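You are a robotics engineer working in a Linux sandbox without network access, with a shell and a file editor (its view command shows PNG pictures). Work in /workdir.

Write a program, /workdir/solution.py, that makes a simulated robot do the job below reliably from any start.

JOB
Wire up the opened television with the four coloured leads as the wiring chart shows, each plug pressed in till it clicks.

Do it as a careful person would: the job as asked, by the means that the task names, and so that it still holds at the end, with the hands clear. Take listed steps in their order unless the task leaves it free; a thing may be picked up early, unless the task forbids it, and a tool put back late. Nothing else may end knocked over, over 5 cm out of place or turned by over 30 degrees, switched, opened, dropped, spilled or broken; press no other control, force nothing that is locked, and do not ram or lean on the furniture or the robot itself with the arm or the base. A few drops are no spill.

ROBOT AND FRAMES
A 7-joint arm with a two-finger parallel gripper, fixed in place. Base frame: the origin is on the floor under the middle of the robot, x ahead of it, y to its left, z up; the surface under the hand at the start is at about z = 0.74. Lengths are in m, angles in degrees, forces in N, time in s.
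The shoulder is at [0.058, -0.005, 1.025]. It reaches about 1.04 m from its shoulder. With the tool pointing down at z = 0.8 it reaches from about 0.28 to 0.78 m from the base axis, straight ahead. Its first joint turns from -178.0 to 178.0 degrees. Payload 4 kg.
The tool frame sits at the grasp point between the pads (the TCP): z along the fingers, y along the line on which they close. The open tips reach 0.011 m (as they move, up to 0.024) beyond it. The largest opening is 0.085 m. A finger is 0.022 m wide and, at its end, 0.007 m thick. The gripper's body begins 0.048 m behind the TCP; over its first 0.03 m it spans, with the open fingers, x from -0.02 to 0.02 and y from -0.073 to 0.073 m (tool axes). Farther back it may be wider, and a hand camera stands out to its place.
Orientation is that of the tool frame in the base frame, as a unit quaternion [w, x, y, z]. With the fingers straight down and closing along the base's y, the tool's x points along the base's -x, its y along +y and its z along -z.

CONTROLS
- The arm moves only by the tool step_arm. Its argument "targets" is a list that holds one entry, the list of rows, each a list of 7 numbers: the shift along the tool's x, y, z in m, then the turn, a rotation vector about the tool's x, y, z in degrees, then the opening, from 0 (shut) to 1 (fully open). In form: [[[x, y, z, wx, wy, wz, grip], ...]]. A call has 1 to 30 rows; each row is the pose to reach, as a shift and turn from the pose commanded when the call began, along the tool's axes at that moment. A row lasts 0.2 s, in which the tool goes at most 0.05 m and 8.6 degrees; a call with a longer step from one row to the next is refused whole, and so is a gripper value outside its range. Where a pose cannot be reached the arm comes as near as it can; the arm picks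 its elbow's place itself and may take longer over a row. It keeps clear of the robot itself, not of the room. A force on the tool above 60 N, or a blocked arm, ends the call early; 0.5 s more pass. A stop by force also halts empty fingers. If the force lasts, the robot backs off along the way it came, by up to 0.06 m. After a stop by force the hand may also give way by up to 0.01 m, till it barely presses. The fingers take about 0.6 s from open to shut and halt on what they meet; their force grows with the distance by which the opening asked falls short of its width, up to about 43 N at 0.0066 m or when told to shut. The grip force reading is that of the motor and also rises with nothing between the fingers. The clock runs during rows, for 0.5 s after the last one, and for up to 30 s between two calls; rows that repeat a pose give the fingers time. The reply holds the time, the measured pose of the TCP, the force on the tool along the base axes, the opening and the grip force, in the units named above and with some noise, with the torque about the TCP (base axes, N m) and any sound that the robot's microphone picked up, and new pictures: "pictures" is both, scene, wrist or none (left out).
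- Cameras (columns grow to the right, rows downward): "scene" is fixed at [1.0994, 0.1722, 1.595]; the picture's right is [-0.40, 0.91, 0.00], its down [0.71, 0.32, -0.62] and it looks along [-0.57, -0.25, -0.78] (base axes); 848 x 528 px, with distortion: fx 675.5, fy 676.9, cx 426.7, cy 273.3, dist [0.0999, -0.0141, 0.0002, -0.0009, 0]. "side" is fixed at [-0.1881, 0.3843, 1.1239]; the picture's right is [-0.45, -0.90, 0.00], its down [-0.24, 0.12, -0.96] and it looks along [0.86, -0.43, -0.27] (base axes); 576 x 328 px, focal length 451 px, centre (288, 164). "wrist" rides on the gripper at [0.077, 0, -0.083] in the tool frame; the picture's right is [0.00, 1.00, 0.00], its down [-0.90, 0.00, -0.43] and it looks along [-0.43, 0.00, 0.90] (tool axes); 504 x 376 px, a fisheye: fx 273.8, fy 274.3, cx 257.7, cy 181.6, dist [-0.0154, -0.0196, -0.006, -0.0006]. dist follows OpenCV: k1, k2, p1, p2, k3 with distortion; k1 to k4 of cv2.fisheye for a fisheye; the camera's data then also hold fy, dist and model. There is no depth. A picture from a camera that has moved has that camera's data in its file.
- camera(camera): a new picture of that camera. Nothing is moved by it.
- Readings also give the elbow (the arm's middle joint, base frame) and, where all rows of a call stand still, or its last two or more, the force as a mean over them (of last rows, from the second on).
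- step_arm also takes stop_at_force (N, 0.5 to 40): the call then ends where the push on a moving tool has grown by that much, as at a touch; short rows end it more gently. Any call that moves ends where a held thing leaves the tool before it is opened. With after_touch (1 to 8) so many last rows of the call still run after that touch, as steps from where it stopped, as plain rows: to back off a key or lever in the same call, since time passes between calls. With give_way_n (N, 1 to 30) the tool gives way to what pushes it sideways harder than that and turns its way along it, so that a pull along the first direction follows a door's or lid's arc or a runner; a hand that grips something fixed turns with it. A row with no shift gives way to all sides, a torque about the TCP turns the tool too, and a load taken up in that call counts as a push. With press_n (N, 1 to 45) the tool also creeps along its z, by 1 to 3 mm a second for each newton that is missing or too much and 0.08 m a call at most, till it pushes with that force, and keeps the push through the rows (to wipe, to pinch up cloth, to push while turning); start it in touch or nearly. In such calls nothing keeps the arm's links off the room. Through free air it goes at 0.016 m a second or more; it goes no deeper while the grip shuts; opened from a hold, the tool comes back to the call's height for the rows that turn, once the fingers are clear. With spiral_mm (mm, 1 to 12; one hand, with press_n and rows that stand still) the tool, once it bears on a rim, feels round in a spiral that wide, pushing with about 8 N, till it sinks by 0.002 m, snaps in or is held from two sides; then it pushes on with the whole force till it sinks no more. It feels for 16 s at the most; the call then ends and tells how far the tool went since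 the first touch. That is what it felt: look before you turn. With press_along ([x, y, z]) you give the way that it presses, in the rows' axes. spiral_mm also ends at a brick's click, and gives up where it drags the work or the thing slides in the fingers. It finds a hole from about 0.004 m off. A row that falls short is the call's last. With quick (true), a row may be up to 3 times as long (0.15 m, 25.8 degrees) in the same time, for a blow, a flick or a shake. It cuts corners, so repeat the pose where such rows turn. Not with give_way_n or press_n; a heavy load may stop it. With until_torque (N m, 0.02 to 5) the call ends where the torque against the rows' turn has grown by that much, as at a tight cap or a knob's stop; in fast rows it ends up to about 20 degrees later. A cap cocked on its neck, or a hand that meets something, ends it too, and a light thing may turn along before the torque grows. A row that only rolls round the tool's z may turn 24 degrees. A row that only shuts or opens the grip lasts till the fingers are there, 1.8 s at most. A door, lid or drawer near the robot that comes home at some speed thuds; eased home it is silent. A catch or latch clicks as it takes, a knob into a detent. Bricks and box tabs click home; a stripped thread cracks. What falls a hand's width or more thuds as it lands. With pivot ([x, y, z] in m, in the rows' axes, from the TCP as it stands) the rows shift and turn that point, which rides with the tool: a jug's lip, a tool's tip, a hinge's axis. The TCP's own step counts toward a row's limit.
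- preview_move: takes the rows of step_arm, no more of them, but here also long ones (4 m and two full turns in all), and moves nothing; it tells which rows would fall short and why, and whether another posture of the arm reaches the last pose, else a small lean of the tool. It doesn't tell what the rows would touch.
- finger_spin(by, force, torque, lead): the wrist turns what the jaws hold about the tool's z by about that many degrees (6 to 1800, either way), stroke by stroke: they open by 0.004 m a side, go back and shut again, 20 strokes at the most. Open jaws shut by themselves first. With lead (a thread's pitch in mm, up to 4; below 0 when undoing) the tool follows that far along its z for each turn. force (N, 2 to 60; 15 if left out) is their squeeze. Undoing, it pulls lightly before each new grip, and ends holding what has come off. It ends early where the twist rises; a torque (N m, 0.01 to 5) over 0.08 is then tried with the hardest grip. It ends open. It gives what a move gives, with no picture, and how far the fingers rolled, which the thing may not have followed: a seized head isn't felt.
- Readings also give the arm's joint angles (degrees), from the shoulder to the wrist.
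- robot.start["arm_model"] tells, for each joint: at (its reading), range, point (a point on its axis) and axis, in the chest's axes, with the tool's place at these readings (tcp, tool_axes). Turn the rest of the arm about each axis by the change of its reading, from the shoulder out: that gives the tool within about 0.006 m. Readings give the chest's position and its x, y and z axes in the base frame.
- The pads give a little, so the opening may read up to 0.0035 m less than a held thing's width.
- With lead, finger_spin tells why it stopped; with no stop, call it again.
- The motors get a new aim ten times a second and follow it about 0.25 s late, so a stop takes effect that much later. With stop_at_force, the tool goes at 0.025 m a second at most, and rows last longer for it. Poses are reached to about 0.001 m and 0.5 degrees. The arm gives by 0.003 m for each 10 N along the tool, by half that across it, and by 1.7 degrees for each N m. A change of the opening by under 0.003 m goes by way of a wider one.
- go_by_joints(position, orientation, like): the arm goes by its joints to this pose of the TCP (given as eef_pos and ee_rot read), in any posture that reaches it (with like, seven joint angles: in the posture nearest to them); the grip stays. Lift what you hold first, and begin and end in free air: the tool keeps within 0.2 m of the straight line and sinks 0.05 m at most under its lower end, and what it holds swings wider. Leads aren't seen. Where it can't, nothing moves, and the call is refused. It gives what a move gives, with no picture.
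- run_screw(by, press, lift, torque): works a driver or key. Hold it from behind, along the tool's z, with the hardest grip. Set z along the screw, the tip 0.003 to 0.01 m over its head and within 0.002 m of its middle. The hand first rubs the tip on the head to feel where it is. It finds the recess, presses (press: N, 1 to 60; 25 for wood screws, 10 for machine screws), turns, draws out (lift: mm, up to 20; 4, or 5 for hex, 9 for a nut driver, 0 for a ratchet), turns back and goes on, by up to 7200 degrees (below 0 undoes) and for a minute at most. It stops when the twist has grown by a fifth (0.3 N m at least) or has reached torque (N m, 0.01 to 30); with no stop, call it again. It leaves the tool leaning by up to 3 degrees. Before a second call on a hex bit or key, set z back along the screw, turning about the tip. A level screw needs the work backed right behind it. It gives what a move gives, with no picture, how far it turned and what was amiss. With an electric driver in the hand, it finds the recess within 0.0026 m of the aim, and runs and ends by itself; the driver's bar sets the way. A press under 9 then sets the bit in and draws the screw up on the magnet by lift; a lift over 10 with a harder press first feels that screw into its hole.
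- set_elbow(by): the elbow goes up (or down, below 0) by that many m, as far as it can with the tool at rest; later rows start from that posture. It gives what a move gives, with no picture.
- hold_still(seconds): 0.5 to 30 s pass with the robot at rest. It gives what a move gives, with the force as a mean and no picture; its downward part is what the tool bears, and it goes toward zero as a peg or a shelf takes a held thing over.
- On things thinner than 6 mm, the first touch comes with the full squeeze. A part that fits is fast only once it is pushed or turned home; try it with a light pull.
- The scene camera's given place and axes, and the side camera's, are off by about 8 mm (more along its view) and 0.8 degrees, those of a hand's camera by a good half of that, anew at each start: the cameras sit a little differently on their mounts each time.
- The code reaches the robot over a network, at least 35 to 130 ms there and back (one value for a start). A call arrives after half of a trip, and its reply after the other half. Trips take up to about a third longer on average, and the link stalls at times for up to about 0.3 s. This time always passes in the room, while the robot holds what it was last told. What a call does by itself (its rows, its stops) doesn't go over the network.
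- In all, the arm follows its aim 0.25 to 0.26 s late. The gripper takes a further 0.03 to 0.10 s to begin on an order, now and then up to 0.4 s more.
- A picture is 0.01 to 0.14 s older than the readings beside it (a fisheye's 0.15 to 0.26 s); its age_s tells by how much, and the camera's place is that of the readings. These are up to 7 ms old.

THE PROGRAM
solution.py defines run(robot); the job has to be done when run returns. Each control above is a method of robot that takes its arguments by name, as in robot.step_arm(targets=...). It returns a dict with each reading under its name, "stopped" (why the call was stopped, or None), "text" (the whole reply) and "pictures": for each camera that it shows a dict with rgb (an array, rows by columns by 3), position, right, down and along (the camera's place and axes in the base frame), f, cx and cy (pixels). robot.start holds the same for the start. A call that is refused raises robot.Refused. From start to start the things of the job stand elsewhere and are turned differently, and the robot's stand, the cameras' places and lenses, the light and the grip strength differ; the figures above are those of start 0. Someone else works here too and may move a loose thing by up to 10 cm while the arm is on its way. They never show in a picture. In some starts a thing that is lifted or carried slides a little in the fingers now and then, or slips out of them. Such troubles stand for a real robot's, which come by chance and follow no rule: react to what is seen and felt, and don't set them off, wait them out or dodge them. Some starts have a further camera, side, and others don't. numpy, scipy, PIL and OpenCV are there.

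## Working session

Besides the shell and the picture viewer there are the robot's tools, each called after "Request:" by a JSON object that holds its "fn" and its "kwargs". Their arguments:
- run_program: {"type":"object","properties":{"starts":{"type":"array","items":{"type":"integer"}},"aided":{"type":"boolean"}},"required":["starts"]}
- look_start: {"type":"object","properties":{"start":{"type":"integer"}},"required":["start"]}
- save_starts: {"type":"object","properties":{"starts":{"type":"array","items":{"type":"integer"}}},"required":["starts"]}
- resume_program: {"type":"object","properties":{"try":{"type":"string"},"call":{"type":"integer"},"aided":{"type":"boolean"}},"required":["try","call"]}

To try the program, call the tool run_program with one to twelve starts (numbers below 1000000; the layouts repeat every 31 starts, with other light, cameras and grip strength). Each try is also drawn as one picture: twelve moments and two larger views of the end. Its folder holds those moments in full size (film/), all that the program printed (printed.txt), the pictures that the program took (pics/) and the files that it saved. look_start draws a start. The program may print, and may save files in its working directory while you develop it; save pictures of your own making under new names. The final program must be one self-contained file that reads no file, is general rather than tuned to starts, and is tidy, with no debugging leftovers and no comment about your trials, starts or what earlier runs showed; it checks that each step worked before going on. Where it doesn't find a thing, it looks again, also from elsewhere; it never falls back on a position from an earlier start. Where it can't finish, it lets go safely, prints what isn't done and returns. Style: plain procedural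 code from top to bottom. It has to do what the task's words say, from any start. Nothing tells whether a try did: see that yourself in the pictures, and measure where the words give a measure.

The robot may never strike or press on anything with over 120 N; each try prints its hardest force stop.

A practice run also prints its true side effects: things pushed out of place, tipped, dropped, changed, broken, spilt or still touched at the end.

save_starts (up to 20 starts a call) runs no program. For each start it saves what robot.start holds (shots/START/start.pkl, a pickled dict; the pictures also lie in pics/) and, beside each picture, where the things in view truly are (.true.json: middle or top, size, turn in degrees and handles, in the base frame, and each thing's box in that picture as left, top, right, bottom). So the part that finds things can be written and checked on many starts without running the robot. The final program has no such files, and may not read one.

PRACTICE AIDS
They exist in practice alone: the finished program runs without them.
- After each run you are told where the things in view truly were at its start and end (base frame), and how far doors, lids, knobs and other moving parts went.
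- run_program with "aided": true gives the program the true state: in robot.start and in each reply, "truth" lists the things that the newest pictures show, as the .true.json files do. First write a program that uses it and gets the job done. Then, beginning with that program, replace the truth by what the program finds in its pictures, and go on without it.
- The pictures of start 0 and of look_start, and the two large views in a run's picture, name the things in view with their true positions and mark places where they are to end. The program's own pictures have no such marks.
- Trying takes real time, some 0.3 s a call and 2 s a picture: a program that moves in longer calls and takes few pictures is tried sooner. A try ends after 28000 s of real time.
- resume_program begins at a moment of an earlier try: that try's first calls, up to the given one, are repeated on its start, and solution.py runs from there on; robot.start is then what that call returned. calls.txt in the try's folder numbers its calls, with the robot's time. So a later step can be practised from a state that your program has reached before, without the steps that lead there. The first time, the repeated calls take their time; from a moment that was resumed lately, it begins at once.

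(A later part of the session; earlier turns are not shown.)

```bash
cd /workdir && cat src/a_head.py src/f_move.py src/g_look.py src/h_work.py
```

```text
"""Wire up the opened television as its chart shows.

The program finds the set, calibrates the hand camera on the sockets, reads the
chart, and then takes the plugs one by one from their rail and presses them home.
"""
import re
from types import SimpleNamespace

import cv2
import numpy as np
from scipy.optimize import least_squares, linear_sum_assignment
from scipy.spatial.transform import Rotation

TABLE_Z = 0.74
UP = np.array([0.0, 0.0, 1.0])

# The set, in its own frame: x along it, y to its back, z from the sockets' tops.
SOCKET_HEIGHT = 0.041
SOCKETS = {
    "LIGHT": (-0.185, 0.020), "LED": (-0.125, -0.085),
    "12V OUT": (-0.050, -0.085), "12V IN": (0.050, -0.085),
    "AUDIO": (0.125, -0.085), "SPEAKER": (0.182, 0.020),
    "VIDEO": (0.070, -0.015), "PANEL": (-0.010, 0.040),
}
SLOT = (0.0135, 0.0062)
BOARD_LEVEL = -0.012
SET_LOOK = [  # left, right, front, back, colour
    (-0.205, 0.205, -0.120, 0.120, (135, 137, 142)),
    (-0.150, -0.022, -0.110, 0.009, (175, 140, 75)),
    (0.024, 0.152, -0.110, 0.009, (40, 100, 55)),
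    (-0.059, 0.041, 0.017, 0.082, (40, 65, 120)),
    (-0.043, -0.020, 0.082, 0.115, (190, 115, 45)),
    (0.005, 0.028, 0.082, 0.115, (190, 115, 45)),
    (0.107, 0.195, 0.052, 0.088, (40, 40, 40)),
    (0.108, 0.134, -0.030, -0.009, (30, 30, 30)),
] + [(x - 0.011, x + 0.011, y - 0.009, y + 0.009, (170, 168, 158)) for x, y in SOCKETS.values()]

# A plug, in its own frame: origin in the middle of its head, the lead leaves along -y.
HEAD = np.array([0.018, 0.012, 0.015])
BLADE = np.array([0.011, 0.003, 0.010])  # width and thickness at its tip, length
BEVEL = 0.0008
LEAD_LEVEL = -0.0015
TIP_LEVEL = -HEAD[2] / 2 - BLADE[2]

# The hand.
CAMERA_PLACE = np.array([0.077, 0.0, -0.083])
FULL_OPENING = 0.085
TIP_REACH = 0.0235  # of the nearly shut fingers beyond the TCP
ARM_GIVE = 0.0004  # m for each N along the tool

# Heights over the sockets' tops.
SEAT_LEVEL = 0.009  # of the head of a plug that is home
TRAVEL_HEIGHT = 0.07  # of the TCP with an empty hand
CARRY_HEIGHT = 0.045  # of a carried plug's head


# ---------------------------------------------------------------- moving the arm

def make_arm(robot):
    """The arm's record: place and tool are the commanded pose, at and turned the measured one."""
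    start, model = robot.start, robot.start["arm_model"]
    joints = np.array(model["point"])
    arm = SimpleNamespace(
        robot=robot, opening=FULL_OPENING, mount=np.zeros(6), sounds=[],
        shoulder=start["chest position"] + joints[1] @ start["chest axes"],
        span=np.linalg.norm(joints[3] - joints[1]) + np.linalg.norm(joints[5] - joints[3]),
        hand_length=np.linalg.norm(joints[5] - model["tcp"]))
    take_reply(arm, start)
    adopt_measured_pose(arm)
    return arm


def take_reply(arm, reply):
    arm.reply = reply
    arm.at, arm.turned = measured_pose(reply)
    for line in reply["text"].splitlines():
        if line.startswith("heard"):
            arm.sounds += re.findall("snap|click|pop", line)


def adopt_measured_pose(arm):
    arm.place, arm.tool = arm.at, arm.turned


def reaches(arm, place, tool):
    """Whether the wrist can be where a pose needs it, with the last joint well within its range."""
    wrist = place - arm.hand_length * tool[:, 2] - arm.shoulder
    roll = wrap(yaw_of(tool[:, 0]) - yaw_of(wrist))
    return 0.34 * arm.span < np.linalg.norm(wrist) < arm.span - 0.005 and abs(roll) < 150


def within_reach(arm, place, tool):
    """The nearest place at the same height that the arm reaches with some ease."""
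    wrist = place - arm.hand_length * tool[:, 2] - arm.shoulder
    radius = np.hypot(wrist[0], wrist[1])
    widest = np.sqrt((arm.span - 0.02) ** 2 - wrist[2] ** 2)
    return place + level_part(wrist) * (np.clip(radius, 0.36 * arm.span, widest) - radius)


def path_rows(start, waypoints, stride):
    """Poses along straight legs, at most a stride apart, easing in and out."""
    poses, (p0, r0) = [], start
    for p1, r1 in waypoints:
        turn = Rotation.from_matrix(r0.T @ r1).as_rotvec()
        even = max(np.linalg.norm(p1 - p0) / stride, np.degrees(np.linalg.norm(turn)) / 8.0)
        count = int(max(1, np.ceil(1.25 * even)))
        for k in range(1, count + 1):
            s = k / count - 0.25 * np.sin(2 * np.pi * k / count) / (2 * np.pi)
            poses.append((p0 + s * (p1 - p0), r0 @ Rotation.from_rotvec(s * turn).as_matrix()))
        p0, r0 = p1, r1
    return poses


def send(arm, poses, **options):
    rows = [[*(arm.tool.T @ (place - arm.place)).tolist(),
             *Rotation.from_matrix(arm.tool.T @ tool).as_rotvec(degrees=True).tolist(),
             arm.opening / FULL_OPENING] for place, tool in poses]
    take_reply(arm, arm.robot.step_arm(targets=[rows], **options))
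    arm.place, arm.tool = poses[-1]
    if arm.reply["stopped"]:
        adopt_measured_pose(arm)


def stay(arm, rows=1, **options):
    send(arm, [(arm.place, arm.tool)] * rows, **options)


def follow(arm, waypoints, stride=0.04, hold=0, **options):
    """Go through (place, orientation) waypoints; tells whether the arm got to the last one."""
    poses = path_rows((arm.place, arm.tool), waypoints, stride)
    poses += poses[-1:] * hold
    for first in range(0, len(poses), 30):
        send(arm, poses[first:first + 30], **(options if first + 30 >= len(poses) else {}))
        if arm.reply["stopped"]:
            return False
    astray = np.linalg.norm(arm.at - arm.place) > 0.0025 or angle_between(arm.turned, arm.tool) > 1.5
    if astray and np.linalg.norm(arm.reply["wrist_force"]) < 3:
        adopt_measured_pose(arm)
    return True


def move(arm, place, tool=None, **options):
    return follow(arm, [(place, arm.tool if tool is None else tool)], **options)


def settle(arm, place, tool):
    """Take out what is left of the error at a pose in free air."""
    for _ in range(2):
        if np.linalg.norm(arm.at - place) > 0.0008:
            adopt_measured_pose(arm)
            move(arm, place, tool, hold=1)


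def set_opening(arm, opening):
    arm.opening = opening
    stay(arm, 2)


def route(arm, place, tool, height):
    """Waypoints to a pose that go across no lower than a height."""
    ends = [(arm.place, arm.tool), (place, tool)]
    return [(at_height(p, height), r) for p, r in ends if p[2] < height - 0.002] + [(place, tool)]


def look(arm, waypoints, stride=0.04):
    """Go through waypoints, come to rest and take a picture with the hand camera."""
    if not follow(arm, waypoints, stride, hold=2, pictures="wrist"):
        stay(arm, 2, pictures="wrist")
    return make_hand_picture(arm.reply, arm.mount)


def go_by_joints(arm, place, tool):
    """Go to a pose with the elbow up; tells whether the arm could."""
    x, y, z, w = Rotation.from_matrix(tool).as_quat()
    heading = yaw_of(place - arm.shoulder)
    like = [heading, 25, 0, 80, 0, 75, wrap(yaw_of(tool[:, 0]) - heading)]
    try:
        take_reply(arm, arm.robot.go_by_joints(position=place.tolist(), orientation=[w, x, y, z], like=like))
    except arm.robot.Refused:
        return False
    adopt_measured_pose(arm)
    return not arm.reply["stopped"]


# ---------------------------------------------------------------- getting to know the bench

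def fixed_pictures(arm):
    """New pictures from the fixed cameras that this robot has."""
    names = [name for name in ("scene", "side") if name in arm.robot.start["pictures"]]
    return [make_picture(arm.robot.camera(camera=name)["pictures"][name]) for name in names]


def find_set(arm):
    """The set's rough pose from the fixed cameras, or from the hand's while it swings aside; or None."""
    pics = fixed_pictures(arm)
    for swing in (35, -70, 35, None):
        for pic in pics:
            tv = match_set(pic)
            if tv.score > 0.5:
                return tv
        if swing:
            place = within_reach(arm, at_height(about_z(swing) @ arm.place, 1.15), about_z(swing) @ arm.tool)
            pics = [look(arm, route(arm, place, about_z(swing) @ arm.tool, 1.15))] + fixed_pictures(arm)
    return None


def outward_turn(arm, place, yaw):
    """The quarter turn from a frame's yaw that puts the hand's camera on the side away from the robot."""
    return -90 * np.sign((place - arm.shoulder) @ about_z(yaw)[:, 0])


def find_wiring(arm, tv):
    """Read the chart behind the set, from several places if need be; or None."""
    for x, y, z, lean in ((0, 0.04, 0.21, 45), (0.08, 0, 0.2, 50), (-0.08, 0, 0.2, 50), (0, -0.06, 0.16, 58)):
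        tool = leaned(hand_down(tv.yaw + 180), -lean)
        wiring = read_chart(look(arm, [(within_reach(arm, on_set(tv, x, y, z), tool), tool)]), tv)
        if wiring:
            return wiring
    return next(filter(None, (read_chart(pic, tv) for pic in fixed_pictures(arm))), None)


def study_bench(arm):
    """Find the set, read the chart and calibrate the hand's camera on the sockets; or None."""
    move(arm, within_reach(arm, at_height(arm.place, max(arm.place[2], 1.05)), arm.tool))
    tv = find_set(arm)
    if tv is None:
        return None
    facing_chart = hand_down(tv.yaw + 180)
    if not go_by_joints(arm, within_reach(arm, on_set(tv, 0, -0.04, 0.27), facing_chart), facing_chart):
        return None
    wiring = find_wiring(arm, tv)
    sideways = leaned(hand_down(tv.yaw + outward_turn(arm, tv.origin, tv.yaw)), 25)
    views = []
    for y, height, tool in ((-0.02, 0.17, facing_chart), (-0.04, 0.17, sideways), (-0.02, 0.15, hand_down(tv.yaw))):
        pic = look(arm, [(within_reach(arm, on_set(tv, 0, y, height) + 0.07 * tool[:, 2] * (-1, -1, 0), tool), tool)])
        tv = match_set(pic, tv)
        views.append((pic, find_slots(pic, tv, 0.008)))
    counts = [len(slots) for _, slots in views]
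    if wiring is None or min(counts) < 2 or sum(counts) < 11:
        return None
    mount, tv, misfit = calibrate(views, tv)
    if misfit > 0.8:
        return None
    arm.mount = mount
    return SimpleNamespace(tv=tv, white=white_of_sockets(remount(pic, mount), tv), wiring=wiring,
                           loose={colour: [] for colour in wiring}, seated=set())


def look_from(arm, bench, place, tool):
    """A picture from as near to a pose as the arm gets, keeping over everything on the bench."""
    height = bench.tv.origin[2] + TRAVEL_HEIGHT
    place = within_reach(arm, at_height(place, max(place[2], height)), tool)
    return look(arm, route(arm, place, tool, height))


def look_along(arm, bench, y, height):
    """Pictures from four places along the set, beginning at the nearer end."""
    places = [on_set(bench.tv, x, y - CAMERA_PLACE[0], height) for x in (-0.17, -0.06, 0.05, 0.16)]
    if np.linalg.norm(places[0] - arm.place) > np.linalg.norm(places[-1] - arm.place):
        places.reverse()
    return [look_from(arm, bench, place, hand_down(bench.tv.yaw)) for place in places]


def check_set(arm, bench):
    """Look at the whole set and follow it if it has been moved; gives the picture, or None if it is gone."""
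    for y, height in ((-0.02, 0.15), (-0.02, 0.15), (-0.06, 0.24), (0.0, 0.2)):
        pic = look_from(arm, bench, on_set(bench.tv, 0, y, height), hand_down(bench.tv.yaw))
        seen = match_set(pic, bench.tv)
        if seen.score < 0.5:
            continue
        if np.linalg.norm(seen.origin - bench.tv.origin) < 0.004 and abs(wrap(seen.yaw - bench.tv.yaw)) < 2:
            return pic
        bench.tv = seen
    return None


def seat_of(bench, name):
    """Where the middle of a plug's head is when it is home in a socket."""
    return on_set(bench.tv, *SOCKETS[name], SEAT_LEVEL)


def open_sockets(bench, colour):
    return [name for name in bench.wiring[colour] if name not in bench.seated]


def search_plugs(arm, bench, colours):
    """Look over the rail and then over the set, till the loose plugs of these colours are all found."""
    for colour in colours:
        bench.loose[colour] = []
    for y, height in ((-0.14, 0.13), (0.0, 0.13), (-0.07, 0.1), (-0.23, 0.13), (0.08, 0.13)):
        missing = [c for c in colours if len(bench.loose[c]) < len(open_sockets(bench, c))]
        if not missing:
            return
        pics = look_along(arm, bench, y, height)
        for colour in missing:
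            loose = bench.loose[colour]
            for fit in find_plugs(pics, bench.white, colour, on_set(bench.tv, 0, y - 0.06),
                                  about_z(bench.tv.yaw), (0.84, 0.26)):
                known = [seat_of(bench, name) for name in bench.seated] + [plug.place for plug in loose]
                if all(np.linalg.norm(fit.place - place) > 0.014 for place in known):
                    loose.append(fit)
            loose.sort(key=lambda fit: -fit.score)
            del loose[len(open_sockets(bench, colour)):]


def take_loose_plug(arm, bench, colour, name):
    """Strike the plug for a socket off the list: of two, the one that keeps the lead uncrossed; or None."""
    if not bench.loose[colour]:
        search_plugs(arm, bench, [colour])
    loose = bench.loose[colour]
    loose.sort(key=lambda plug: plug.place @ about_z(bench.tv.yaw)[:, 0])
    leftmost = name == min(bench.wiring[colour], key=lambda other: SOCKETS[other][0])
    return loose.pop(0 if leftmost else -1) if loose else None


# ---------------------------------------------------------------- picking a plug up

def grips(arm, plug, shift):
    """Ways to hold a plug, as the hand's pose in the plug's frame; shift moves the pads across it.

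    The hand stands upright on the narrow faces. Where it can't reach like that, it leans and
    holds the broad faces above the lead.
    """
    found = [SimpleNamespace(tool=hand_down(0), tcp=np.array([0, shift, HEAD[2] / 2 - 0.0105 + TIP_REACH]),
                             width=HEAD[0])]
    for lean in (25, 37, -20):
        tool = leaned(hand_down(outward_turn(arm, plug.place, yaw_of(plug.turn[:, 0]))), lean)
        tcp = LEAD_LEVEL * UP + tool @ [0.0015 * np.sign(lean) + shift, 0, -0.0045 - TIP_REACH]
        found.append(SimpleNamespace(tool=tool, tcp=tcp, width=HEAD[1]))
    return found


def hand_for(grip, place, turn):
    """The hand's pose that puts a gripped plug at a pose."""
    return place + turn @ grip.tcp, turn @ grip.tool


def held_pose(arm, grip):
    turn = arm.turned @ grip.tool.T
    return arm.at - turn @ grip.tcp, turn


def squeezed(plug, grip):
    """A plug's orientation once level pads have shut on it."""
    closing = plug.turn @ grip.tool[:, 1]
    return Rotation.from_rotvec(np.cross(closing, level_part(closing))).as_matrix() @ plug.turn


def choose_grip(arm, bench, plug, name, shift):
    """The first grip with which the arm reaches both the plug and its socket, or None."""
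    height = bench.tv.origin[2] + CARRY_HEIGHT + 0.01
    for grip in grips(arm, plug, shift):
        poses = [(plug.place, squeezed(plug, grip)), (seat_of(bench, name), about_z(bench.tv.yaw))]
        if all(reaches(arm, *hand_for(grip, at_height(place, z), turn))
               for place, turn in poses for z in (place[2], height)):
            return grip
    return None


def holds(arm, grip):
    return abs(arm.reply["gripper_width"] - grip.width) < 0.003


def let_go(arm, bench, width):
    """Open the fingers a little and rise straight up."""
    set_opening(arm, width + 0.014)
    move(arm, at_height(arm.place, max(arm.place[2] + 0.02, bench.tv.origin[2] + TRAVEL_HEIGHT)), stride=0.02)


def pick_up(arm, bench, colour, name, plug, shift):
    """Look at a plug closely and grip it; gives the grip, or None."""
    grip = choose_grip(arm, bench, plug, name, shift)
    if grip is None:
        return None
    arm.opening = grip.width + 0.014
    tcp, tool = hand_for(grip, plug.place, about_z(yaw_of(plug.turn[:, 0])))
    pics = [look_from(arm, bench, tcp + 0.05 * UP - 0.03 * level_part(tool[:, 0]) + side * tool[:, 1], tool)
            for side in (-0.05, 0.05)]
    plug = fit_plug(pics, bench.white, colour, plug.place, plug.turn, (0.007, 0.007, 0.007, 20, 20, 25), 3000)
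    grip = choose_grip(arm, bench, plug, name, shift)
    if grip is None or not is_plug(plug):
        return None

    arm.opening = grip.width + 0.014
    tcp, tool = hand_for(grip, plug.place, squeezed(plug, grip))
    pics.append(look(arm, route(arm, tcp + 0.025 * UP, tool, bench.tv.origin[2] + TRAVEL_HEIGHT), 0.03))
    plug = fit_plug(pics, bench.white, colour, plug.place, plug.turn, (0.002, 0.002, 0.003, 10, 10, 8))
    if not is_plug(plug):
        return None

    turn = squeezed(plug, grip)
    tcp, tool = hand_for(grip, plug.place, turn)
    move(arm, tcp + 0.017 * UP, tool, hold=1)
    settle(arm, tcp + 0.017 * UP, tool)
    move(arm, arm.place - 0.017 * UP, stride=0.005, stop_at_force=5)
    if arm.at[2] - tcp[2] < 0.27 * grip.width:
        set_opening(arm, 0.0)
        if holds(arm, grip):
            offset, closing = turn.T @ (arm.at - tcp), grip.tool[:, 1]
            grip.tcp = grip.tcp + offset - closing * (offset @ closing)
            return grip
    let_go(arm, bench, grip.width)
    return None


# ---------------------------------------------------------------- pressing it home

def clicked(arm, since):
    """Whether the last thing heard since a count of sounds was a latch taking."""
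    return arm.sounds[since:][-1:] in (["snap"], ["click"])


def ease_off(arm):
    """Take the push off what the hand bears on."""
    send(arm, [(arm.at, arm.tool)])


def allow_for_slip(arm, bench, colour, grip, pic):
    """Correct the grip by what a picture shows; tells whether the plug is still held well enough."""
    held = fit_held_plug(pic, bench.white, colour, *held_pose(arm, grip), grip.tool[:, 1])
    if held.colour < 0.1:
        return False
    if np.linalg.norm(held.shift) > 0.0013 or angle_between(held.turn, np.eye(3)) > 8:
        grip.tcp, grip.tool = held.turn.T @ (grip.tcp - held.shift), held.turn.T @ grip.tool
    return True


def bring_to_socket(arm, bench, colour, name, grip):
    """Carry the plug up to its socket and look at both; gives the slot's place, or None."""
    for short in (0.022, 0.045):
        slot, height = on_set(bench.tv, *SOCKETS[name]), bench.tv.origin[2] + CARRY_HEIGHT
        tcp, tool = hand_for(grip, at_height(slot, height), about_z(bench.tv.yaw))
        tcp = tcp - short * level_part(tool[:, 0])
        pic = look(arm, route(arm, tcp, tool, tcp[2]), 0.025)
        if not holds(arm, grip) or not allow_for_slip(arm, bench, colour, grip, pic):
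            return None
        slot = find_slot(pic, slot, bench.tv.yaw, 0.007)
        if slot is not None:
            return slot
        if check_set(arm, bench) is None or not holds(arm, grip):
            return None
    return on_set(bench.tv, *SOCKETS[name])


def press_on_head(arm, bench, head):
    """Press a plug that stands in its slot home with the shut fingertips; tells whether it is home."""
    quarter = outward_turn(arm, head, bench.tv.yaw)
    tools = [hand_down(bench.tv.yaw)] + [leaned(hand_down(bench.tv.yaw + quarter), lean) for lean in (15, 30, -15)]
    tool = next((tool for tool in tools if reaches(arm, head + 0.05 * UP, tool)), tools[-2])
    lowest = tool @ [-0.011 * np.clip(10 * tool[2, 0], -1, 1), 0, TIP_REACH]
    touching = head + HEAD[2] / 2 * UP - lowest
    arm.opening = 0.0
    follow(arm, route(arm, touching + 0.008 * UP, tool, bench.tv.origin[2] + TRAVEL_HEIGHT), 0.02, hold=1)
    settle(arm, touching + 0.008 * UP, tool)
    since, home = len(arm.sounds), bench.tv.origin[2] + SEAT_LEVEL + HEAD[2] / 2 - lowest[2]
    move(arm, at_height(arm.place, home - 0.009), stride=0.002, stop_at_force=20)
    proud = arm.at[2] - home
    move(arm, at_height(arm.place, bench.tv.origin[2] + TRAVEL_HEIGHT), stride=0.02)
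    return clicked(arm, since) or -0.003 < proud < 0.001


def put_down(arm, bench, grip):
    """Stand the held plug on what is under it, and let go."""
    if arm.reply["gripper_width"] > 0.003:
        drop = held_pose(arm, grip)[0][2] + TIP_LEVEL - TABLE_Z
        move(arm, arm.place - drop * UP, stride=0.006, stop_at_force=3)
    let_go(arm, bench, grip.width)


def plug_in(arm, bench, colour, name, grip):
    """Put the held plug into its socket and let go; tells whether it clicked home."""
    for spiral in (3, 5, 7):
        slot = bring_to_socket(arm, bench, colour, name, grip)
        if slot is None:
            break
        over = hand_for(grip, slot + (0.004 - TIP_LEVEL) * UP, about_z(bench.tv.yaw))
        if not follow(arm, route(arm, *over, over[0][2] + 0.02), 0.015, hold=1):
            break
        settle(arm, *over)
        since = len(arm.sounds)

        def gap():
            return held_pose(arm, grip)[0][2] - HEAD[2] / 2 - slot[2]

        move(arm, arm.place - (BLADE[2] + 0.012) * UP, stride=0.002, stop_at_force=20)
        if not clicked(arm, since) and holds(arm, grip) and gap() > 0.002:
            ease_off(arm)
            stay(arm, 3, press_n=25, spiral_mm=spiral, press_along=(arm.tool.T @ -UP).tolist())
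            arm.place, arm.tool = arm.at - ARM_GIVE * max(arm.reply["wrist_force"][2], 0) * UP, arm.turned
        ease_off(arm)
        if not holds(arm, grip):
            break
        if clicked(arm, since) or gap() < 0.005:
            let_go(arm, bench, grip.width)
            return clicked(arm, since) or press_on_head(arm, bench, slot + (HEAD[2] / 2 + 0.005) * UP)
    put_down(arm, bench, grip)
    return False


# ---------------------------------------------------------------- the job

def lead_over_socket(pic, bench, name, own_colour):
    """Where another lead lies across a socket's top, as points in the socket's frame."""
    points = grid(np.zeros(3), np.eye(3), (0.019, 0.014), 0.001).reshape(-1, 3)
    rgb = colours_at(pic, on_set(bench.tv, *SOCKETS[name]) + points @ about_z(bench.tv.yaw).T)
    others = [colour for colour in bench.wiring if colour != own_colour and len(open_sockets(bench, colour)) < 2]
    covered = np.zeros(len(points), bool)
    for colour in others:
        covered |= colourness(rgb[None], bench.white, colour)[0] > 0.4
    return points[covered]


def sweep_socket(arm, bench, name, points, back):
    """Brush a lead off a socket with the shut fingertips, over the nearer edge or else back."""
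    middle = points.mean(0)
    way = np.linalg.svd((points - middle)[:, :2])[2][1]
    way = about_z(bench.tv.yaw) @ np.r_[way, 0] * (1 if (way @ middle[:2] > 0) != back else -1)
    tcp, tool = on_set(bench.tv, *SOCKETS[name], TIP_REACH + 0.001), hand_down(bench.tv.yaw)
    start, height = tcp - 0.022 * way, bench.tv.origin[2] + TRAVEL_HEIGHT
    if reaches(arm, start, tool) and reaches(arm, tcp + 0.015 * way, tool):
        arm.opening = 0.0
        follow(arm, route(arm, start + 0.02 * UP, tool, height), hold=1)
        settle(arm, start + 0.02 * UP, tool)
        move(arm, arm.place - 0.02 * UP, stride=0.005, stop_at_force=4)
        move(arm, arm.place + 0.037 * way, stride=0.005, stop_at_force=5)
        move(arm, at_height(arm.place, height), stride=0.02)


def connect(arm, bench, colour, name):
    """Get one plug home, picking it up anew when it is missed or lost; tells whether it is."""
    failed_picks = 0
    for _ in range(8):
        for back in (False, True, False, None):
            pic = check_set(arm, bench)
            if pic is None:
                return False
            points = lead_over_socket(pic, bench, name, colour)
            if len(points) < 12 or back is None:
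                break
            sweep_socket(arm, bench, name, points, back)
        plug = take_loose_plug(arm, bench, colour, name)
        if plug is None:
            return False
        grip = pick_up(arm, bench, colour, name, plug, (0, 0, -0.007, 0.007)[failed_picks % 4])
        failed_picks = failed_picks + 1 if grip is None else 0
        if grip is not None and plug_in(arm, bench, colour, name, grip):
            return True
        bench.loose[colour] = []
    return False


def check_plugs(arm, bench):
    """See that the plugs are still home: press down any that may stand proud, strike off any that are out."""
    if check_set(arm, bench) is None:
        return
    popped, arm.sounds = "pop" in arm.sounds, []
    pics = look_along(arm, bench, 0.045, 0.13)
    for colour, names in bench.wiring.items():
        for name in bench.seated.intersection(names):
            seat = seat_of(bench, name)
            fit = fit_plug(showing(pics, seat) or pics, bench.white, colour, seat + 0.003 * UP,
                           about_z(bench.tv.yaw), (0.005, 0.005, 0.007, 10, 10, 10))
            aside, proud = np.linalg.norm((fit.place - seat)[:2]), fit.place[2] - seat[2]
            home = fit.colour > 0.15 and aside < 0.005 and proud < 0.008
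            if home and (popped or proud > 0.002):
                home = press_on_head(arm, bench, fit.place)
            if not home:
                bench.seated.remove(name)
                bench.loose[colour] = []


def working_order(wiring):
    """Middle leads before outer ones and back before front, so that none is dragged across another."""
    def lead_rank(colour):
        x, y = np.mean([SOCKETS[name] for name in wiring[colour]], 0)
        return abs(x) > 0.1, -y, -x

    return [(colour, name) for colour in sorted(wiring, key=lead_rank)
            for name in sorted(wiring[colour], key=lambda name: (SOCKETS[name][1], -SOCKETS[name][0]))]


def run(robot):
    arm = make_arm(robot)
    bench = study_bench(arm) or study_bench(arm) or study_bench(arm)
    if bench is None:
        print("Not done: the television or its chart could not be made out; nothing is wired.")
        return
    search_plugs(arm, bench, list(bench.wiring))
    jobs = working_order(bench.wiring)
    for _ in range(3):
        for colour, name in jobs:
            if name not in bench.seated and connect(arm, bench, colour, name):
                bench.seated.add(name)
        check_plugs(arm, bench)
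        if len(bench.seated) == len(jobs):
            break

    move(arm, within_reach(arm, at_height(arm.place, bench.tv.origin[2] + 0.2), arm.tool))
    missing = [f"{colour} at {name}" for colour, name in jobs if name not in bench.seated]
    print("Not done: " + ", ".join(missing) + "." if missing else "All four leads are plugged in as the chart shows.")
```

```bash
cd /workdir && cat src/b_geom.py src/c_tv.py src/d_colour.py src/e_plug.py
```

```text
# ---------------------------------------------------------------- geometry

def about_z(yaw):
    return Rotation.from_euler("z", yaw, degrees=True).as_matrix()


def yaw_of(vector):
    return float(np.degrees(np.arctan2(vector[1], vector[0])))


def wrap(angle):
    return (angle + 180.0) % 360.0 - 180.0


def angle_between(first, second):
    return float(np.degrees(Rotation.from_matrix(first.T @ second).magnitude()))


def hand_down(yaw):
    """Fingers down, closing along a frame's x, with the camera on that frame's +y side."""
    return about_z(yaw) @ np.array([[0.0, 1.0, 0.0], [1.0, 0.0, 0.0], [0.0, 0.0, -1.0]])


def leaned(tool, angle):
    """The tool turned about its closing line; above 0 the camera's side rises."""
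    return tool @ Rotation.from_euler("y", angle, degrees=True).as_matrix()


def level_part(vector):
    flat = vector * (1, 1, 0)
    return flat / np.linalg.norm(flat)


def at_height(place, z):
    return np.array([place[0], place[1], z])


def on_set(tv, x, y, z=0.0):
    return tv.origin + about_z(tv.yaw) @ np.array([x, y, z])


def project(pic, points):
    """Pixels of points in the base frame."""
    x, y, z = np.moveaxis((np.asarray(points) - pic.place) @ pic.axes, -1, 0)
    d = pic.dist
    if pic.fisheye:
        r = np.hypot(x, y) + 1e-12
        t = np.minimum(np.arctan2(r, z), 1.35)
        t2 = t * t
        k = t * (1 + t2 * (d[0] + t2 * (d[1] + t2 * (d[2] + t2 * d[3])))) / r
        u, v = x * k, y * k
    else:
        z = np.maximum(z, 1e-3)
        u, v = np.clip(x / z, -1.2, 1.2), np.clip(y / z, -1.2, 1.2)
        r2 = u * u + v * v
        k = 1 + r2 * (d[0] + r2 * (d[1] + r2 * d[4]))
        u, v = (u * k + 2 * d[2] * u * v + d[3] * (r2 + 2 * u * u),
                v * k + 2 * d[3] * u * v + d[2] * (r2 + 2 * v * v))
    return np.stack([pic.fx * u + pic.cx, pic.fy * v + pic.cy], -1)


def make_picture(data):
    return SimpleNamespace(
        rgb=np.asarray(data["rgb"], np.float32), place=np.array(data["position"], float),
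        axes=np.column_stack([data["right"], data["down"], data["along"]]),
        fx=data["f"], fy=data.get("fy", data["f"]), cx=data["cx"], cy=data["cy"],
        dist=data.get("dist", np.zeros(5)), fisheye=data.get("model") == "fisheye", tcp=None)


def make_hand_picture(reply, mount):
    pic = make_picture(reply["pictures"]["wrist"])
    pic.tcp, pic.tool = measured_pose(reply)
    pic.given_axes, pic.opening = pic.axes, reply["gripper_width"]
    return remount(pic, mount)


def remount(pic, mount):
    """The hand picture with the camera's mounting error (shift, rotation vector) taken out."""
    new = SimpleNamespace(**vars(pic))
    new.place = pic.tcp + pic.tool @ (CAMERA_PLACE + mount[:3])
    new.axes = pic.given_axes @ Rotation.from_rotvec(mount[3:]).as_matrix()
    return new


def measured_pose(reply):
    w, x, y, z = reply["ee_rot"]
    return np.array(reply["eef_pos"], float), Rotation.from_quat([x, y, z, w]).as_matrix()


def in_view(pic, points):
    """Which points the picture shows: inside its frame and not behind the fingers."""
    u, v = np.moveaxis(project(pic, points), -1, 0)
    rows, cols = pic.rgb.shape[:2]
    seen = (u > 1) & (u < cols - 2) & (v > 1) & (v < rows - 2)
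    if pic.fisheye:
        seen &= np.hypot(u - pic.cx, v - pic.cy) < 0.97 * pic.fx
    if pic.tcp is not None:
        eye = (pic.place - pic.tcp) @ pic.tool
        ray = (np.asarray(points) - pic.place) @ pic.tool
        reach = (0.013 - eye[0]) / np.minimum(ray[..., 0], -1e-6)
        side, depth = np.abs(eye[1] + reach * ray[..., 1]), eye[2] + reach * ray[..., 2]
        tips = 0.027 - 0.012 * (pic.opening / FULL_OPENING) ** 2
        outer = pic.opening / 2 + 0.016 + np.maximum(tips - depth, 0)
        between = (1.4 * side < pic.opening / 2 - 0.002) & (depth > -0.022)
        seen &= ~((reach < 1) & (depth < tips) & (side < outer)) | between
    return seen


def grid(centre, axes, size, step):
    """Points of a plane patch; columns run along the frame's x and rows along its y."""
    xs, ys = (np.arange(-n, n + 1) * step for n in np.rint(np.array(size) / 2 / step))
    return centre + xs[None, :, None] * axes[:, 0] + ys[:, None, None] * axes[:, 1]


def sample(image, pixels):
    flat = pixels.reshape(len(pixels), -1, 2).astype(np.float32)
    values = cv2.remap(image, flat[..., 0], flat[..., 1], cv2.INTER_LINEAR, borderMode=cv2.BORDER_REPLICATE)
    return values.reshape(pixels.shape[:-1] + image.shape[2:])


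def colours_at(pic, points):
    return sample(pic.rgb, project(pic, points))


# ---------------------------------------------------------------- finding the set

def tone(rgb):
    """Brightness and two colour ratios as logarithms, so that the light only shifts them."""
    r, g, b = np.moveaxis(np.log(np.asarray(rgb, np.float32) + 12), -1, 0)
    return np.stack([0.2 * (r + g + b), r - g, b - g], -1).astype(np.float32)


def paint(look, yaw, step):
    """A pattern of rectangles turned by yaw: its tones and where it is defined."""
    span = 2 * np.hypot(look[0][1], look[0][3])
    x, y, _ = np.moveaxis(grid(np.zeros(3), about_z(-yaw), (span, span), step), -1, 0)
    tones, mask = np.zeros(x.shape + (3,), np.float32), None
    for left, right, front, back, colour in look:
        cover = (np.clip(np.minimum(x - left, right - x) / step + 0.5, 0, 1)
                 * np.clip(np.minimum(y - front, back - y) / step + 0.5, 0, 1))[..., None]
        if mask is None:
            mask, cover = (cover[..., 0] > 0.5).astype(np.float32), 1
        tones += cover * (tone(colour) - tones)
    return tones, mask


def match_look(pic, look, centre, axes, reach, yaws, step, least_seen=0.3):
    """Where on a plane a pattern fits the picture best: correlation, place and turn."""
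    span = 2 * np.hypot(look[0][1], look[0][3])
    points = grid(centre, axes, (span + 2 * reach,) * 2, step)
    seen = in_view(pic, points).astype(np.float32)
    image = tone(colours_at(pic, points)) * seen[..., None]
    planes = [np.ascontiguousarray(image[..., k]) for k in range(3)]
    power = (image * image).sum(-1)

    def slide(a, b):
        return cv2.matchTemplate(a, np.ascontiguousarray(b), cv2.TM_CCORR)

    best = (-1.0, centre, 0.0)
    for yaw in yaws:
        tones, mask = paint(look, yaw, step)
        tones = (tones - tones[mask > 0].mean(0)) * mask[..., None]
        count = np.maximum(slide(seen, mask), 1)
        cross, var_image, var_look = 0, slide(power, mask), slide(seen, (tones * tones).sum(-1))
        for k in range(3):
            sum_image, sum_look = slide(planes[k], mask), slide(seen, tones[..., k])
            cross = cross + slide(planes[k], tones[..., k]) - sum_image * sum_look / count
            var_image -= sum_image ** 2 / count
            var_look -= sum_look ** 2 / count
        floor = 0.002 * count
        score = cross / np.sqrt(np.maximum(var_image, floor) * np.maximum(var_look, floor))
        share = count / mask.sum()
        score *= np.where(share < least_seen, 0, np.minimum(share, 1) ** 0.15)
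        row, col = np.unravel_index(score.argmax(), score.shape)
        if score[row, col] > best[0]:
            half = mask.shape[0] // 2
            best = (float(score[row, col]), points[row + half, col + half], yaw)
    return best


def match_set(pic, near=None):
    """The set's pose from the colours of its boards, anywhere in reach or round an earlier pose."""
    level = TABLE_Z + SOCKET_HEIGHT + BOARD_LEVEL if near is None else near.origin[2] + BOARD_LEVEL
    if near is None:
        _, place, yaw = match_look(pic, SET_LOOK, level * UP, np.eye(3), 0.95, np.arange(0, 360, 9), 0.01, 0.6)
    else:
        _, place, yaw = match_look(pic, SET_LOOK, near.origin + BOARD_LEVEL * UP, np.eye(3), 0.15,
                                   near.yaw + np.arange(-36, 37, 4), 0.005)
    score, place, yaw = match_look(pic, SET_LOOK, place, np.eye(3), 0.02, yaw + np.arange(-6, 7), 0.002)
    return SimpleNamespace(origin=place - BOARD_LEVEL * UP, yaw=wrap(yaw), score=score)


def find_slot(pic, guess, yaw, reach):
    """The middle of the dark slot in a socket's white top near a guess, or None."""
    step, axes, size = 0.0004, about_z(yaw), np.array([0.0192, 0.0136])
    corners = guess + np.array([[x, y, 0] for x in (-0.01, 0.01) for y in (-0.007, 0.007)]) @ axes.T
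    if not in_view(pic, corners).all():
        return None
    x, y, _ = np.moveaxis(np.abs(grid(np.zeros(3), np.eye(3), size, step)), -1, 0)
    slot = np.clip((SLOT[0] / 2 - x) / step + 0.5, 0, 1) * np.clip((SLOT[1] / 2 - y) / step + 0.5, 0, 1)
    blur = 0.7 * np.linalg.norm(guess - pic.place) / pic.fx / step
    template = cv2.GaussianBlur((1 - slot).astype(np.float32), (0, 0), blur)
    image = colours_at(pic, grid(guess, axes, size + 2 * reach, step)).min(-1)
    score = cv2.matchTemplate(image, template, cv2.TM_CCOEFF_NORMED)
    row, col = np.unravel_index(score.argmax(), score.shape)
    if score[row, col] < 0.85 or not (0 < row < score.shape[0] - 1 and 0 < col < score.shape[1] - 1):
        return None
    shift = [index + (a - c) / (2 * (a - 2 * b + c) - 1e-9) - (count - 1) / 2 for index, count, (a, b, c) in
             ((col, score.shape[1], score[row, col - 1:col + 2]), (row, score.shape[0], score[row - 1:row + 2, col]))]
    return guess + axes[:, :2] @ shift * step


def find_slots(pic, tv, reach):
    """The pixels of all open slots that a picture shows."""
    found = {name: find_slot(pic, on_set(tv, *place), tv.yaw, reach) for name, place in SOCKETS.items()}
    return {name: project(pic, point) for name, point in found.items() if point is not None}


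def calibrate(views, tv):
    """Fit the camera's mounting error and the set's pose to the slots in several pictures."""
    def misfit(x):
        pose = SimpleNamespace(origin=x[6:9], yaw=np.degrees(x[9]))
        errors = [project(remount(pic, x[:6]), [on_set(pose, *SOCKETS[name]) for name in slots])
                  - list(slots.values()) for pic, slots in views]
        priors = [x[:3] / 0.03, x[3:6] / 0.05, [(x[8] - TABLE_Z - SOCKET_HEIGHT) / 0.005]]
        return np.concatenate([e.ravel() for e in errors] + priors)

    fit = least_squares(misfit, np.r_[np.zeros(6), tv.origin, np.radians(tv.yaw)],
                        loss="soft_l1", f_scale=0.5, x_scale=0.001)
    pose = SimpleNamespace(origin=fit.x[6:9], yaw=float(np.degrees(fit.x[9])))
    return fit.x[:6], pose, float(np.percentile(np.abs(fit.fun), 85))


# ---------------------------------------------------------------- colours and the chart

HUES = {"red": (359, 13), "orange": (25, 11), "yellow": (51, 12), "blue": (220, 22)}  # middle, half width


def colourness(rgb, white, colour):
    """From 0 to 1: how purely pixels show a lead's colour in light of the given white."""
    balanced = (rgb * (white.mean() / white)).astype(np.float32)
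    hue, _, value = np.moveaxis(cv2.cvtColor(balanced, cv2.COLOR_RGB2HSV), -1, 0)
    middle, half = HUES[colour]
    window = np.clip(2.0 - 1.5 * np.abs(wrap(hue - middle)) / half, 0, 1)
    return (window * (value - balanced.min(-1)) / (value + 12)).astype(np.float32)


def white_of_sockets(pic, tv):
    """The colour of the light, from the rims of the sockets."""
    rim = [on_set(tv, x + dx, y + dy) for x, y in SOCKETS.values() for dx in (-0.004, 0.004) for dy in (-0.006, 0.006)]
    colours = colours_at(pic, np.array(rim)[in_view(pic, rim)])
    shares = colours / colours.sum(-1, keepdims=True)
    return np.median(shares, 0) / np.array([1.0, 0.99, 0.93])


def opened(image, width, height):
    return cv2.morphologyEx(image, cv2.MORPH_OPEN, np.ones((int(height) | 1, int(width) | 1), np.uint8))


def strongest_blobs(image, count, radius):
    """(height, row, column) of the highest separate peaks."""
    image, peaks = cv2.GaussianBlur(image, (0, 0), radius / 6), []
    for _ in range(count):
        row, col = np.unravel_index(image.argmax(), image.shape)
        peaks.append((float(image[row, col]), row, col))
        cv2.circle(image, (int(col), int(row)), int(radius), 0, -1)
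    return peaks


def read_chart(pic, tv):
    """For each colour the two sockets that the chart joins, or None if it can't be read."""
    step = 0.0015
    axes = about_z(tv.yaw) @ Rotation.from_euler("x", 62, degrees=True).as_matrix()
    points = grid(on_set(tv, 0, 0.27, 0.09), axes, (1.0, 0.6), step)
    rgb, seen = colours_at(pic, points), in_view(pic, points)
    if seen.mean() < 0.05:
        return None
    darkest = rgb.min(-1) * seen
    paper = np.percentile(darkest[seen], 90)
    white = np.median(rgb[darkest >= paper], 0)
    on_paper = cv2.blur((darkest > 0.5 * paper).astype(np.float32), (31, 31)) > 0.5
    marks, colours = [], []
    for colour in HUES:
        squares = colourness(rgb, white, colour) * seen
        squares = (opened(squares, 7, 7) - opened(squares, 21, 21)) * on_paper
        for height, row, col in strongest_blobs(squares, 2, 20):
            if height < 0.15:
                return None
            marks.append((col, row))
            colours.append(colour)

    # The chart is a plan of the set: its marks have to fall on the sockets.
    marks, plan = np.array(marks, float), np.array(list(SOCKETS.values()))
    scaled = (marks - marks.mean(0)) / marks.std(0) * plan.std(0) + plan.mean(0)
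    _, order = linear_sum_assignment(((scaled[:, None] - plan) ** 2).sum(-1))
    warp, _ = cv2.findHomography(marks, plan[order])
    if warp is None or np.abs(cv2.perspectiveTransform(marks[None], warp)[0] - plan[order]).max() > 0.008:
        return None
    names = list(SOCKETS)
    return {colour: [names[k] for k, c in zip(order, colours) if c == colour] for colour in HUES}


# ---------------------------------------------------------------- finding plugs

def head_outline():
    """Sample points of the head's edges and faces, with the faces' outward normals."""
    axes, along = np.eye(3), np.linspace(-0.75, 0.75, 6)
    edges, sides, faces, normals = [], [], [], []
    for k in range(3):
        a, b = axes[k - 1], axes[k - 2]
        for sign in (-1, 1):
            faces.append([sign * axes[k] + u * a + v * b for u in along[::2] + 0.15 for v in along[::2] + 0.15])
            normals.append(sign * axes[k])
            for other in (-1, 1):
                edges.append([sign * a + other * b + u * axes[k] for u in along])
                sides.append([sign * a, other * b])
    return np.array(edges) * HEAD / 2, np.array(sides), np.array(faces) * HEAD / 2, np.array(normals)


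def head_scores(pic, layers, places, turns):
    """For each pose of a plug: how well it explains a picture's edges, its colour, and the lead leaving it."""
    edges, sides, faces, normals = head_outline()
    eye = np.einsum("nji,nj->ni", turns, pic.place - places)

    def facing(normal):
        return (eye @ normal.T - np.abs(normal) @ HEAD / 2) / np.linalg.norm(eye, axis=1)[:, None]

    def pixels(points):
        return project(pic, places[:, None, None] + points @ turns.transpose(0, 2, 1)[:, None])

    first, second = facing(sides[:, 0]), facing(sides[:, 1])
    line = pixels(edges)
    run_of = line[:, :, -1] - line[:, :, 0]
    length = np.linalg.norm(run_of, axis=-1) + 1e-9
    across = run_of[..., ::-1] * (1, -1) / length[..., None]
    outward = (across * (line.mean(2) - project(pic, places)[:, None])).sum(-1, keepdims=True)
    across = (across * np.sign(outward))[:, :, None]
    jump = (sample(layers, line - 0.7 * across) - sample(layers, line + 0.7 * across)).mean(2)
    shown = np.maximum(first, second) > 0
    rim = length * shown * (np.minimum(first, second) < 0.1)
    weight = np.where(rim > 0, rim, 0.5 * length * shown)
    contrast = (np.sqrt(np.linalg.norm(jump[..., :3], axis=-1)) * weight).sum(1) / weight.sum(1)

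    area = np.maximum(facing(normals), 0)
    inside = (sample(layers, pixels(faces))[..., 3].mean(2) * area).sum(1) / area.sum(1)
    outside = (sample(layers, line + 2.5 * across)[..., 3].mean(2) * rim).sum(1) / rim.sum(1)
    stub = np.array([[[x, y, LEAD_LEVEL] for y in (-0.011, -0.014, -0.017)] for x in (-0.006, 0, 0.006)])
    left, middle, right = sample(layers, pixels(stub))[..., 3].mean(2).T
    return contrast, inside - outside, middle - (left + right) / 2


def picture_layers(pic, white, colour):
    """Log colours for the edges and, as a fourth layer, the lead's colour."""
    return cv2.GaussianBlur(np.dstack([np.log(pic.rgb + 12), colourness(pic.rgb, white, colour)]), (0, 0), 0.6)


def fit_plug(pics, white, colour, place, turn, spread, count=1500):
    """A plug's pose near a guess; spread is the search width along (m) and about (degrees) its own axes."""
    layers = [picture_layers(pic, white, colour) for pic in pics]
    random, spread = np.random.default_rng(0), np.array(spread, float)
    trials = random.uniform(-1, 1, (count, 6)) * spread
    reach = np.minimum(spread, (0.008, 0.008, 0.008, 35, 35, 35))
    for narrowing in 0.3 * 0.68 ** np.arange(9):
        places = place + trials[:, :3] @ turn.T
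        turns = turn @ Rotation.from_euler("xyz", trials[:, 3:], degrees=True).as_matrix()
        terms = np.mean([head_scores(p, l, places, turns) for p, l in zip(pics, layers)], 0)
        scores = (1.0, 0.6, 0.2) @ terms
        best = np.argsort(-scores)[:12]
        nearby = trials[best].repeat(20, 0) + random.normal(size=(240, 6)) * reach * narrowing
        trials = np.clip(np.vstack([trials[best], nearby]), -spread, spread)
    k = best[0]
    return SimpleNamespace(place=places[k], turn=turns[k], score=scores[k], colour=terms[1, k], lead=terms[2, k])


def plug_spots(pics, white, colour, centre, axes, size):
    """Places in a region where the pictures agree on a patch of the colour as large as a plug's head."""
    layers = [picture_layers(pic, white, colour)[..., 3].copy() for pic in pics]
    stack, heights = [], centre[2] + np.arange(-0.028, 0.025, 0.004)
    for height in heights:
        points = grid(np.r_[centre[:2], height], axes, size, 0.002)
        seen = np.array([in_view(pic, points) for pic in pics])
        values = np.array([sample(layer, project(pic, points)) for pic, layer in zip(pics, layers)])
        agreed = (np.where(seen, values, 1).min(0) * (seen.sum(0) >= 2)).astype(np.float32) ** 2
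        stack.append(cv2.blur(opened(agreed, 3, 3) - opened(agreed, 15, 15), (7, 7)))
    stack = np.array(stack)
    return [np.r_[points[row, col, :2], heights[stack[:, row, col].argmax()]]
            for value, row, col in strongest_blobs(stack.max(0), 5, 10) if value > 0.03]


def showing(pics, place):
    """The pictures that show all of a plug's head at a place."""
    corners = place + 0.011 * np.array([[x, y, z] for x in (-1, 1) for y in (-1, 1) for z in (-0.7, 0.7)])
    return [pic for pic in pics if in_view(pic, corners).all()]


def is_plug(fit):
    return fit.colour > 0.17 and fit.lead > 0.25


def find_plugs(pics, white, colour, centre, axes, size):
    """The plugs of a colour that stand in a region, the clearest first."""
    fits = [fit_plug(showing(pics, spot), white, colour, spot, axes, (0.004, 0.004, 0.008, 25, 25, 180), 4000)
            for spot in plug_spots(pics, white, colour, centre, axes, size) if len(showing(pics, spot)) >= 2]
    return sorted(filter(is_plug, fits), key=lambda fit: -fit.score)


def fit_held_plug(pic, white, colour, place, turn, closing):
    """A held plug's slide and tilt between the pads, from the edges that run from pad to pad.

    closing is the plug's own axis between the pads. The result is in the plug's expected frame.
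    """
    across = np.cross(UP, closing) * np.sign(np.cross(UP, closing) @ turn.T @ pic.tool[:, 0])
    half, top = np.abs(across) @ HEAD / 2, HEAD[2] / 2
    corners = np.array([[np.abs(across) @ BLADE / 2, TIP_LEVEL], [half - BEVEL, top], [half, top - BEVEL],
                        [half, BEVEL - top], [BEVEL - half, top], [-half, top - BEVEL], [-half, BEVEL - top]])

    # The picture's rows through the plug, boiled down to one profile.
    middle = project(pic, place)[0]
    width = 0.35 * (np.abs(closing) @ HEAD) * pic.fx / np.linalg.norm(place - pic.place)
    rows = np.arange(0, pic.rgb.shape[0] - 1, 0.25)
    pixels = np.stack(np.meshgrid(middle + np.linspace(-width, width, 15), rows), -1)
    profile = np.median(sample(picture_layers(pic, white, colour), pixels), 1)
    change = np.roll(profile, -4, 0) - np.roll(profile, 4, 0)
    edges, total = np.sqrt(np.linalg.norm(change[:, :3], axis=1)), np.cumsum(profile[:, 3]) / 4

    def mean_colour(start, end):
        return (np.interp(end, rows, total) - np.interp(start, rows, total)) / (end - start)

    slides = np.arange(-0.008, 0.0081, 0.0004)
    side, rise, tilt = (a.reshape(-1, 1) for a in np.meshgrid(slides, slides, np.radians(np.arange(-36, 37, 1.5))))
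    sides = side + np.cos(tilt) * corners[:, 0] - np.sin(tilt) * corners[:, 1]
    rises = rise + np.sin(tilt) * corners[:, 0] + np.cos(tilt) * corners[:, 1]
    row = project(pic, place + (sides[..., None] * across + rises[..., None] * UP) @ turn.T)[..., 1].T
    tip, ridge, near, far = row[0], row[1], row[1:].min(0), row[1:].max(0)
    outline = np.interp(near, rows, change[:, 3]) - np.interp(far, rows, change[:, 3])
    filling = mean_colour(near, far) - (mean_colour(near - 5, near) + mean_colour(far, far + 5)) / 2
    inner = (np.where(ridge > near + 4, np.minimum(np.interp(ridge, rows, edges), 0.5), 0.25)
             + 0.5 * np.where(tip < near - 2, np.minimum(np.interp(tip, rows, edges), 0.4), 0.25))
    oddness = np.hypot(np.hypot(side, rise) / 0.003, tilt / 0.25)[:, 0]
    best = np.argmax(1.5 * outline + 2 * filling + inner - 0.1 * oddness)

    # One picture doesn't tell a slide along the line of sight; that part is left to the touch.
    shift, sight = side[best] * across + rise[best] * UP, turn.T @ (place - pic.place)
    return SimpleNamespace(shift=shift - sight * (shift @ sight) / (sight @ sight), colour=filling[best],
                           turn=Rotation.from_rotvec(tilt[best] * np.cross(across, UP)).as_matrix())
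```

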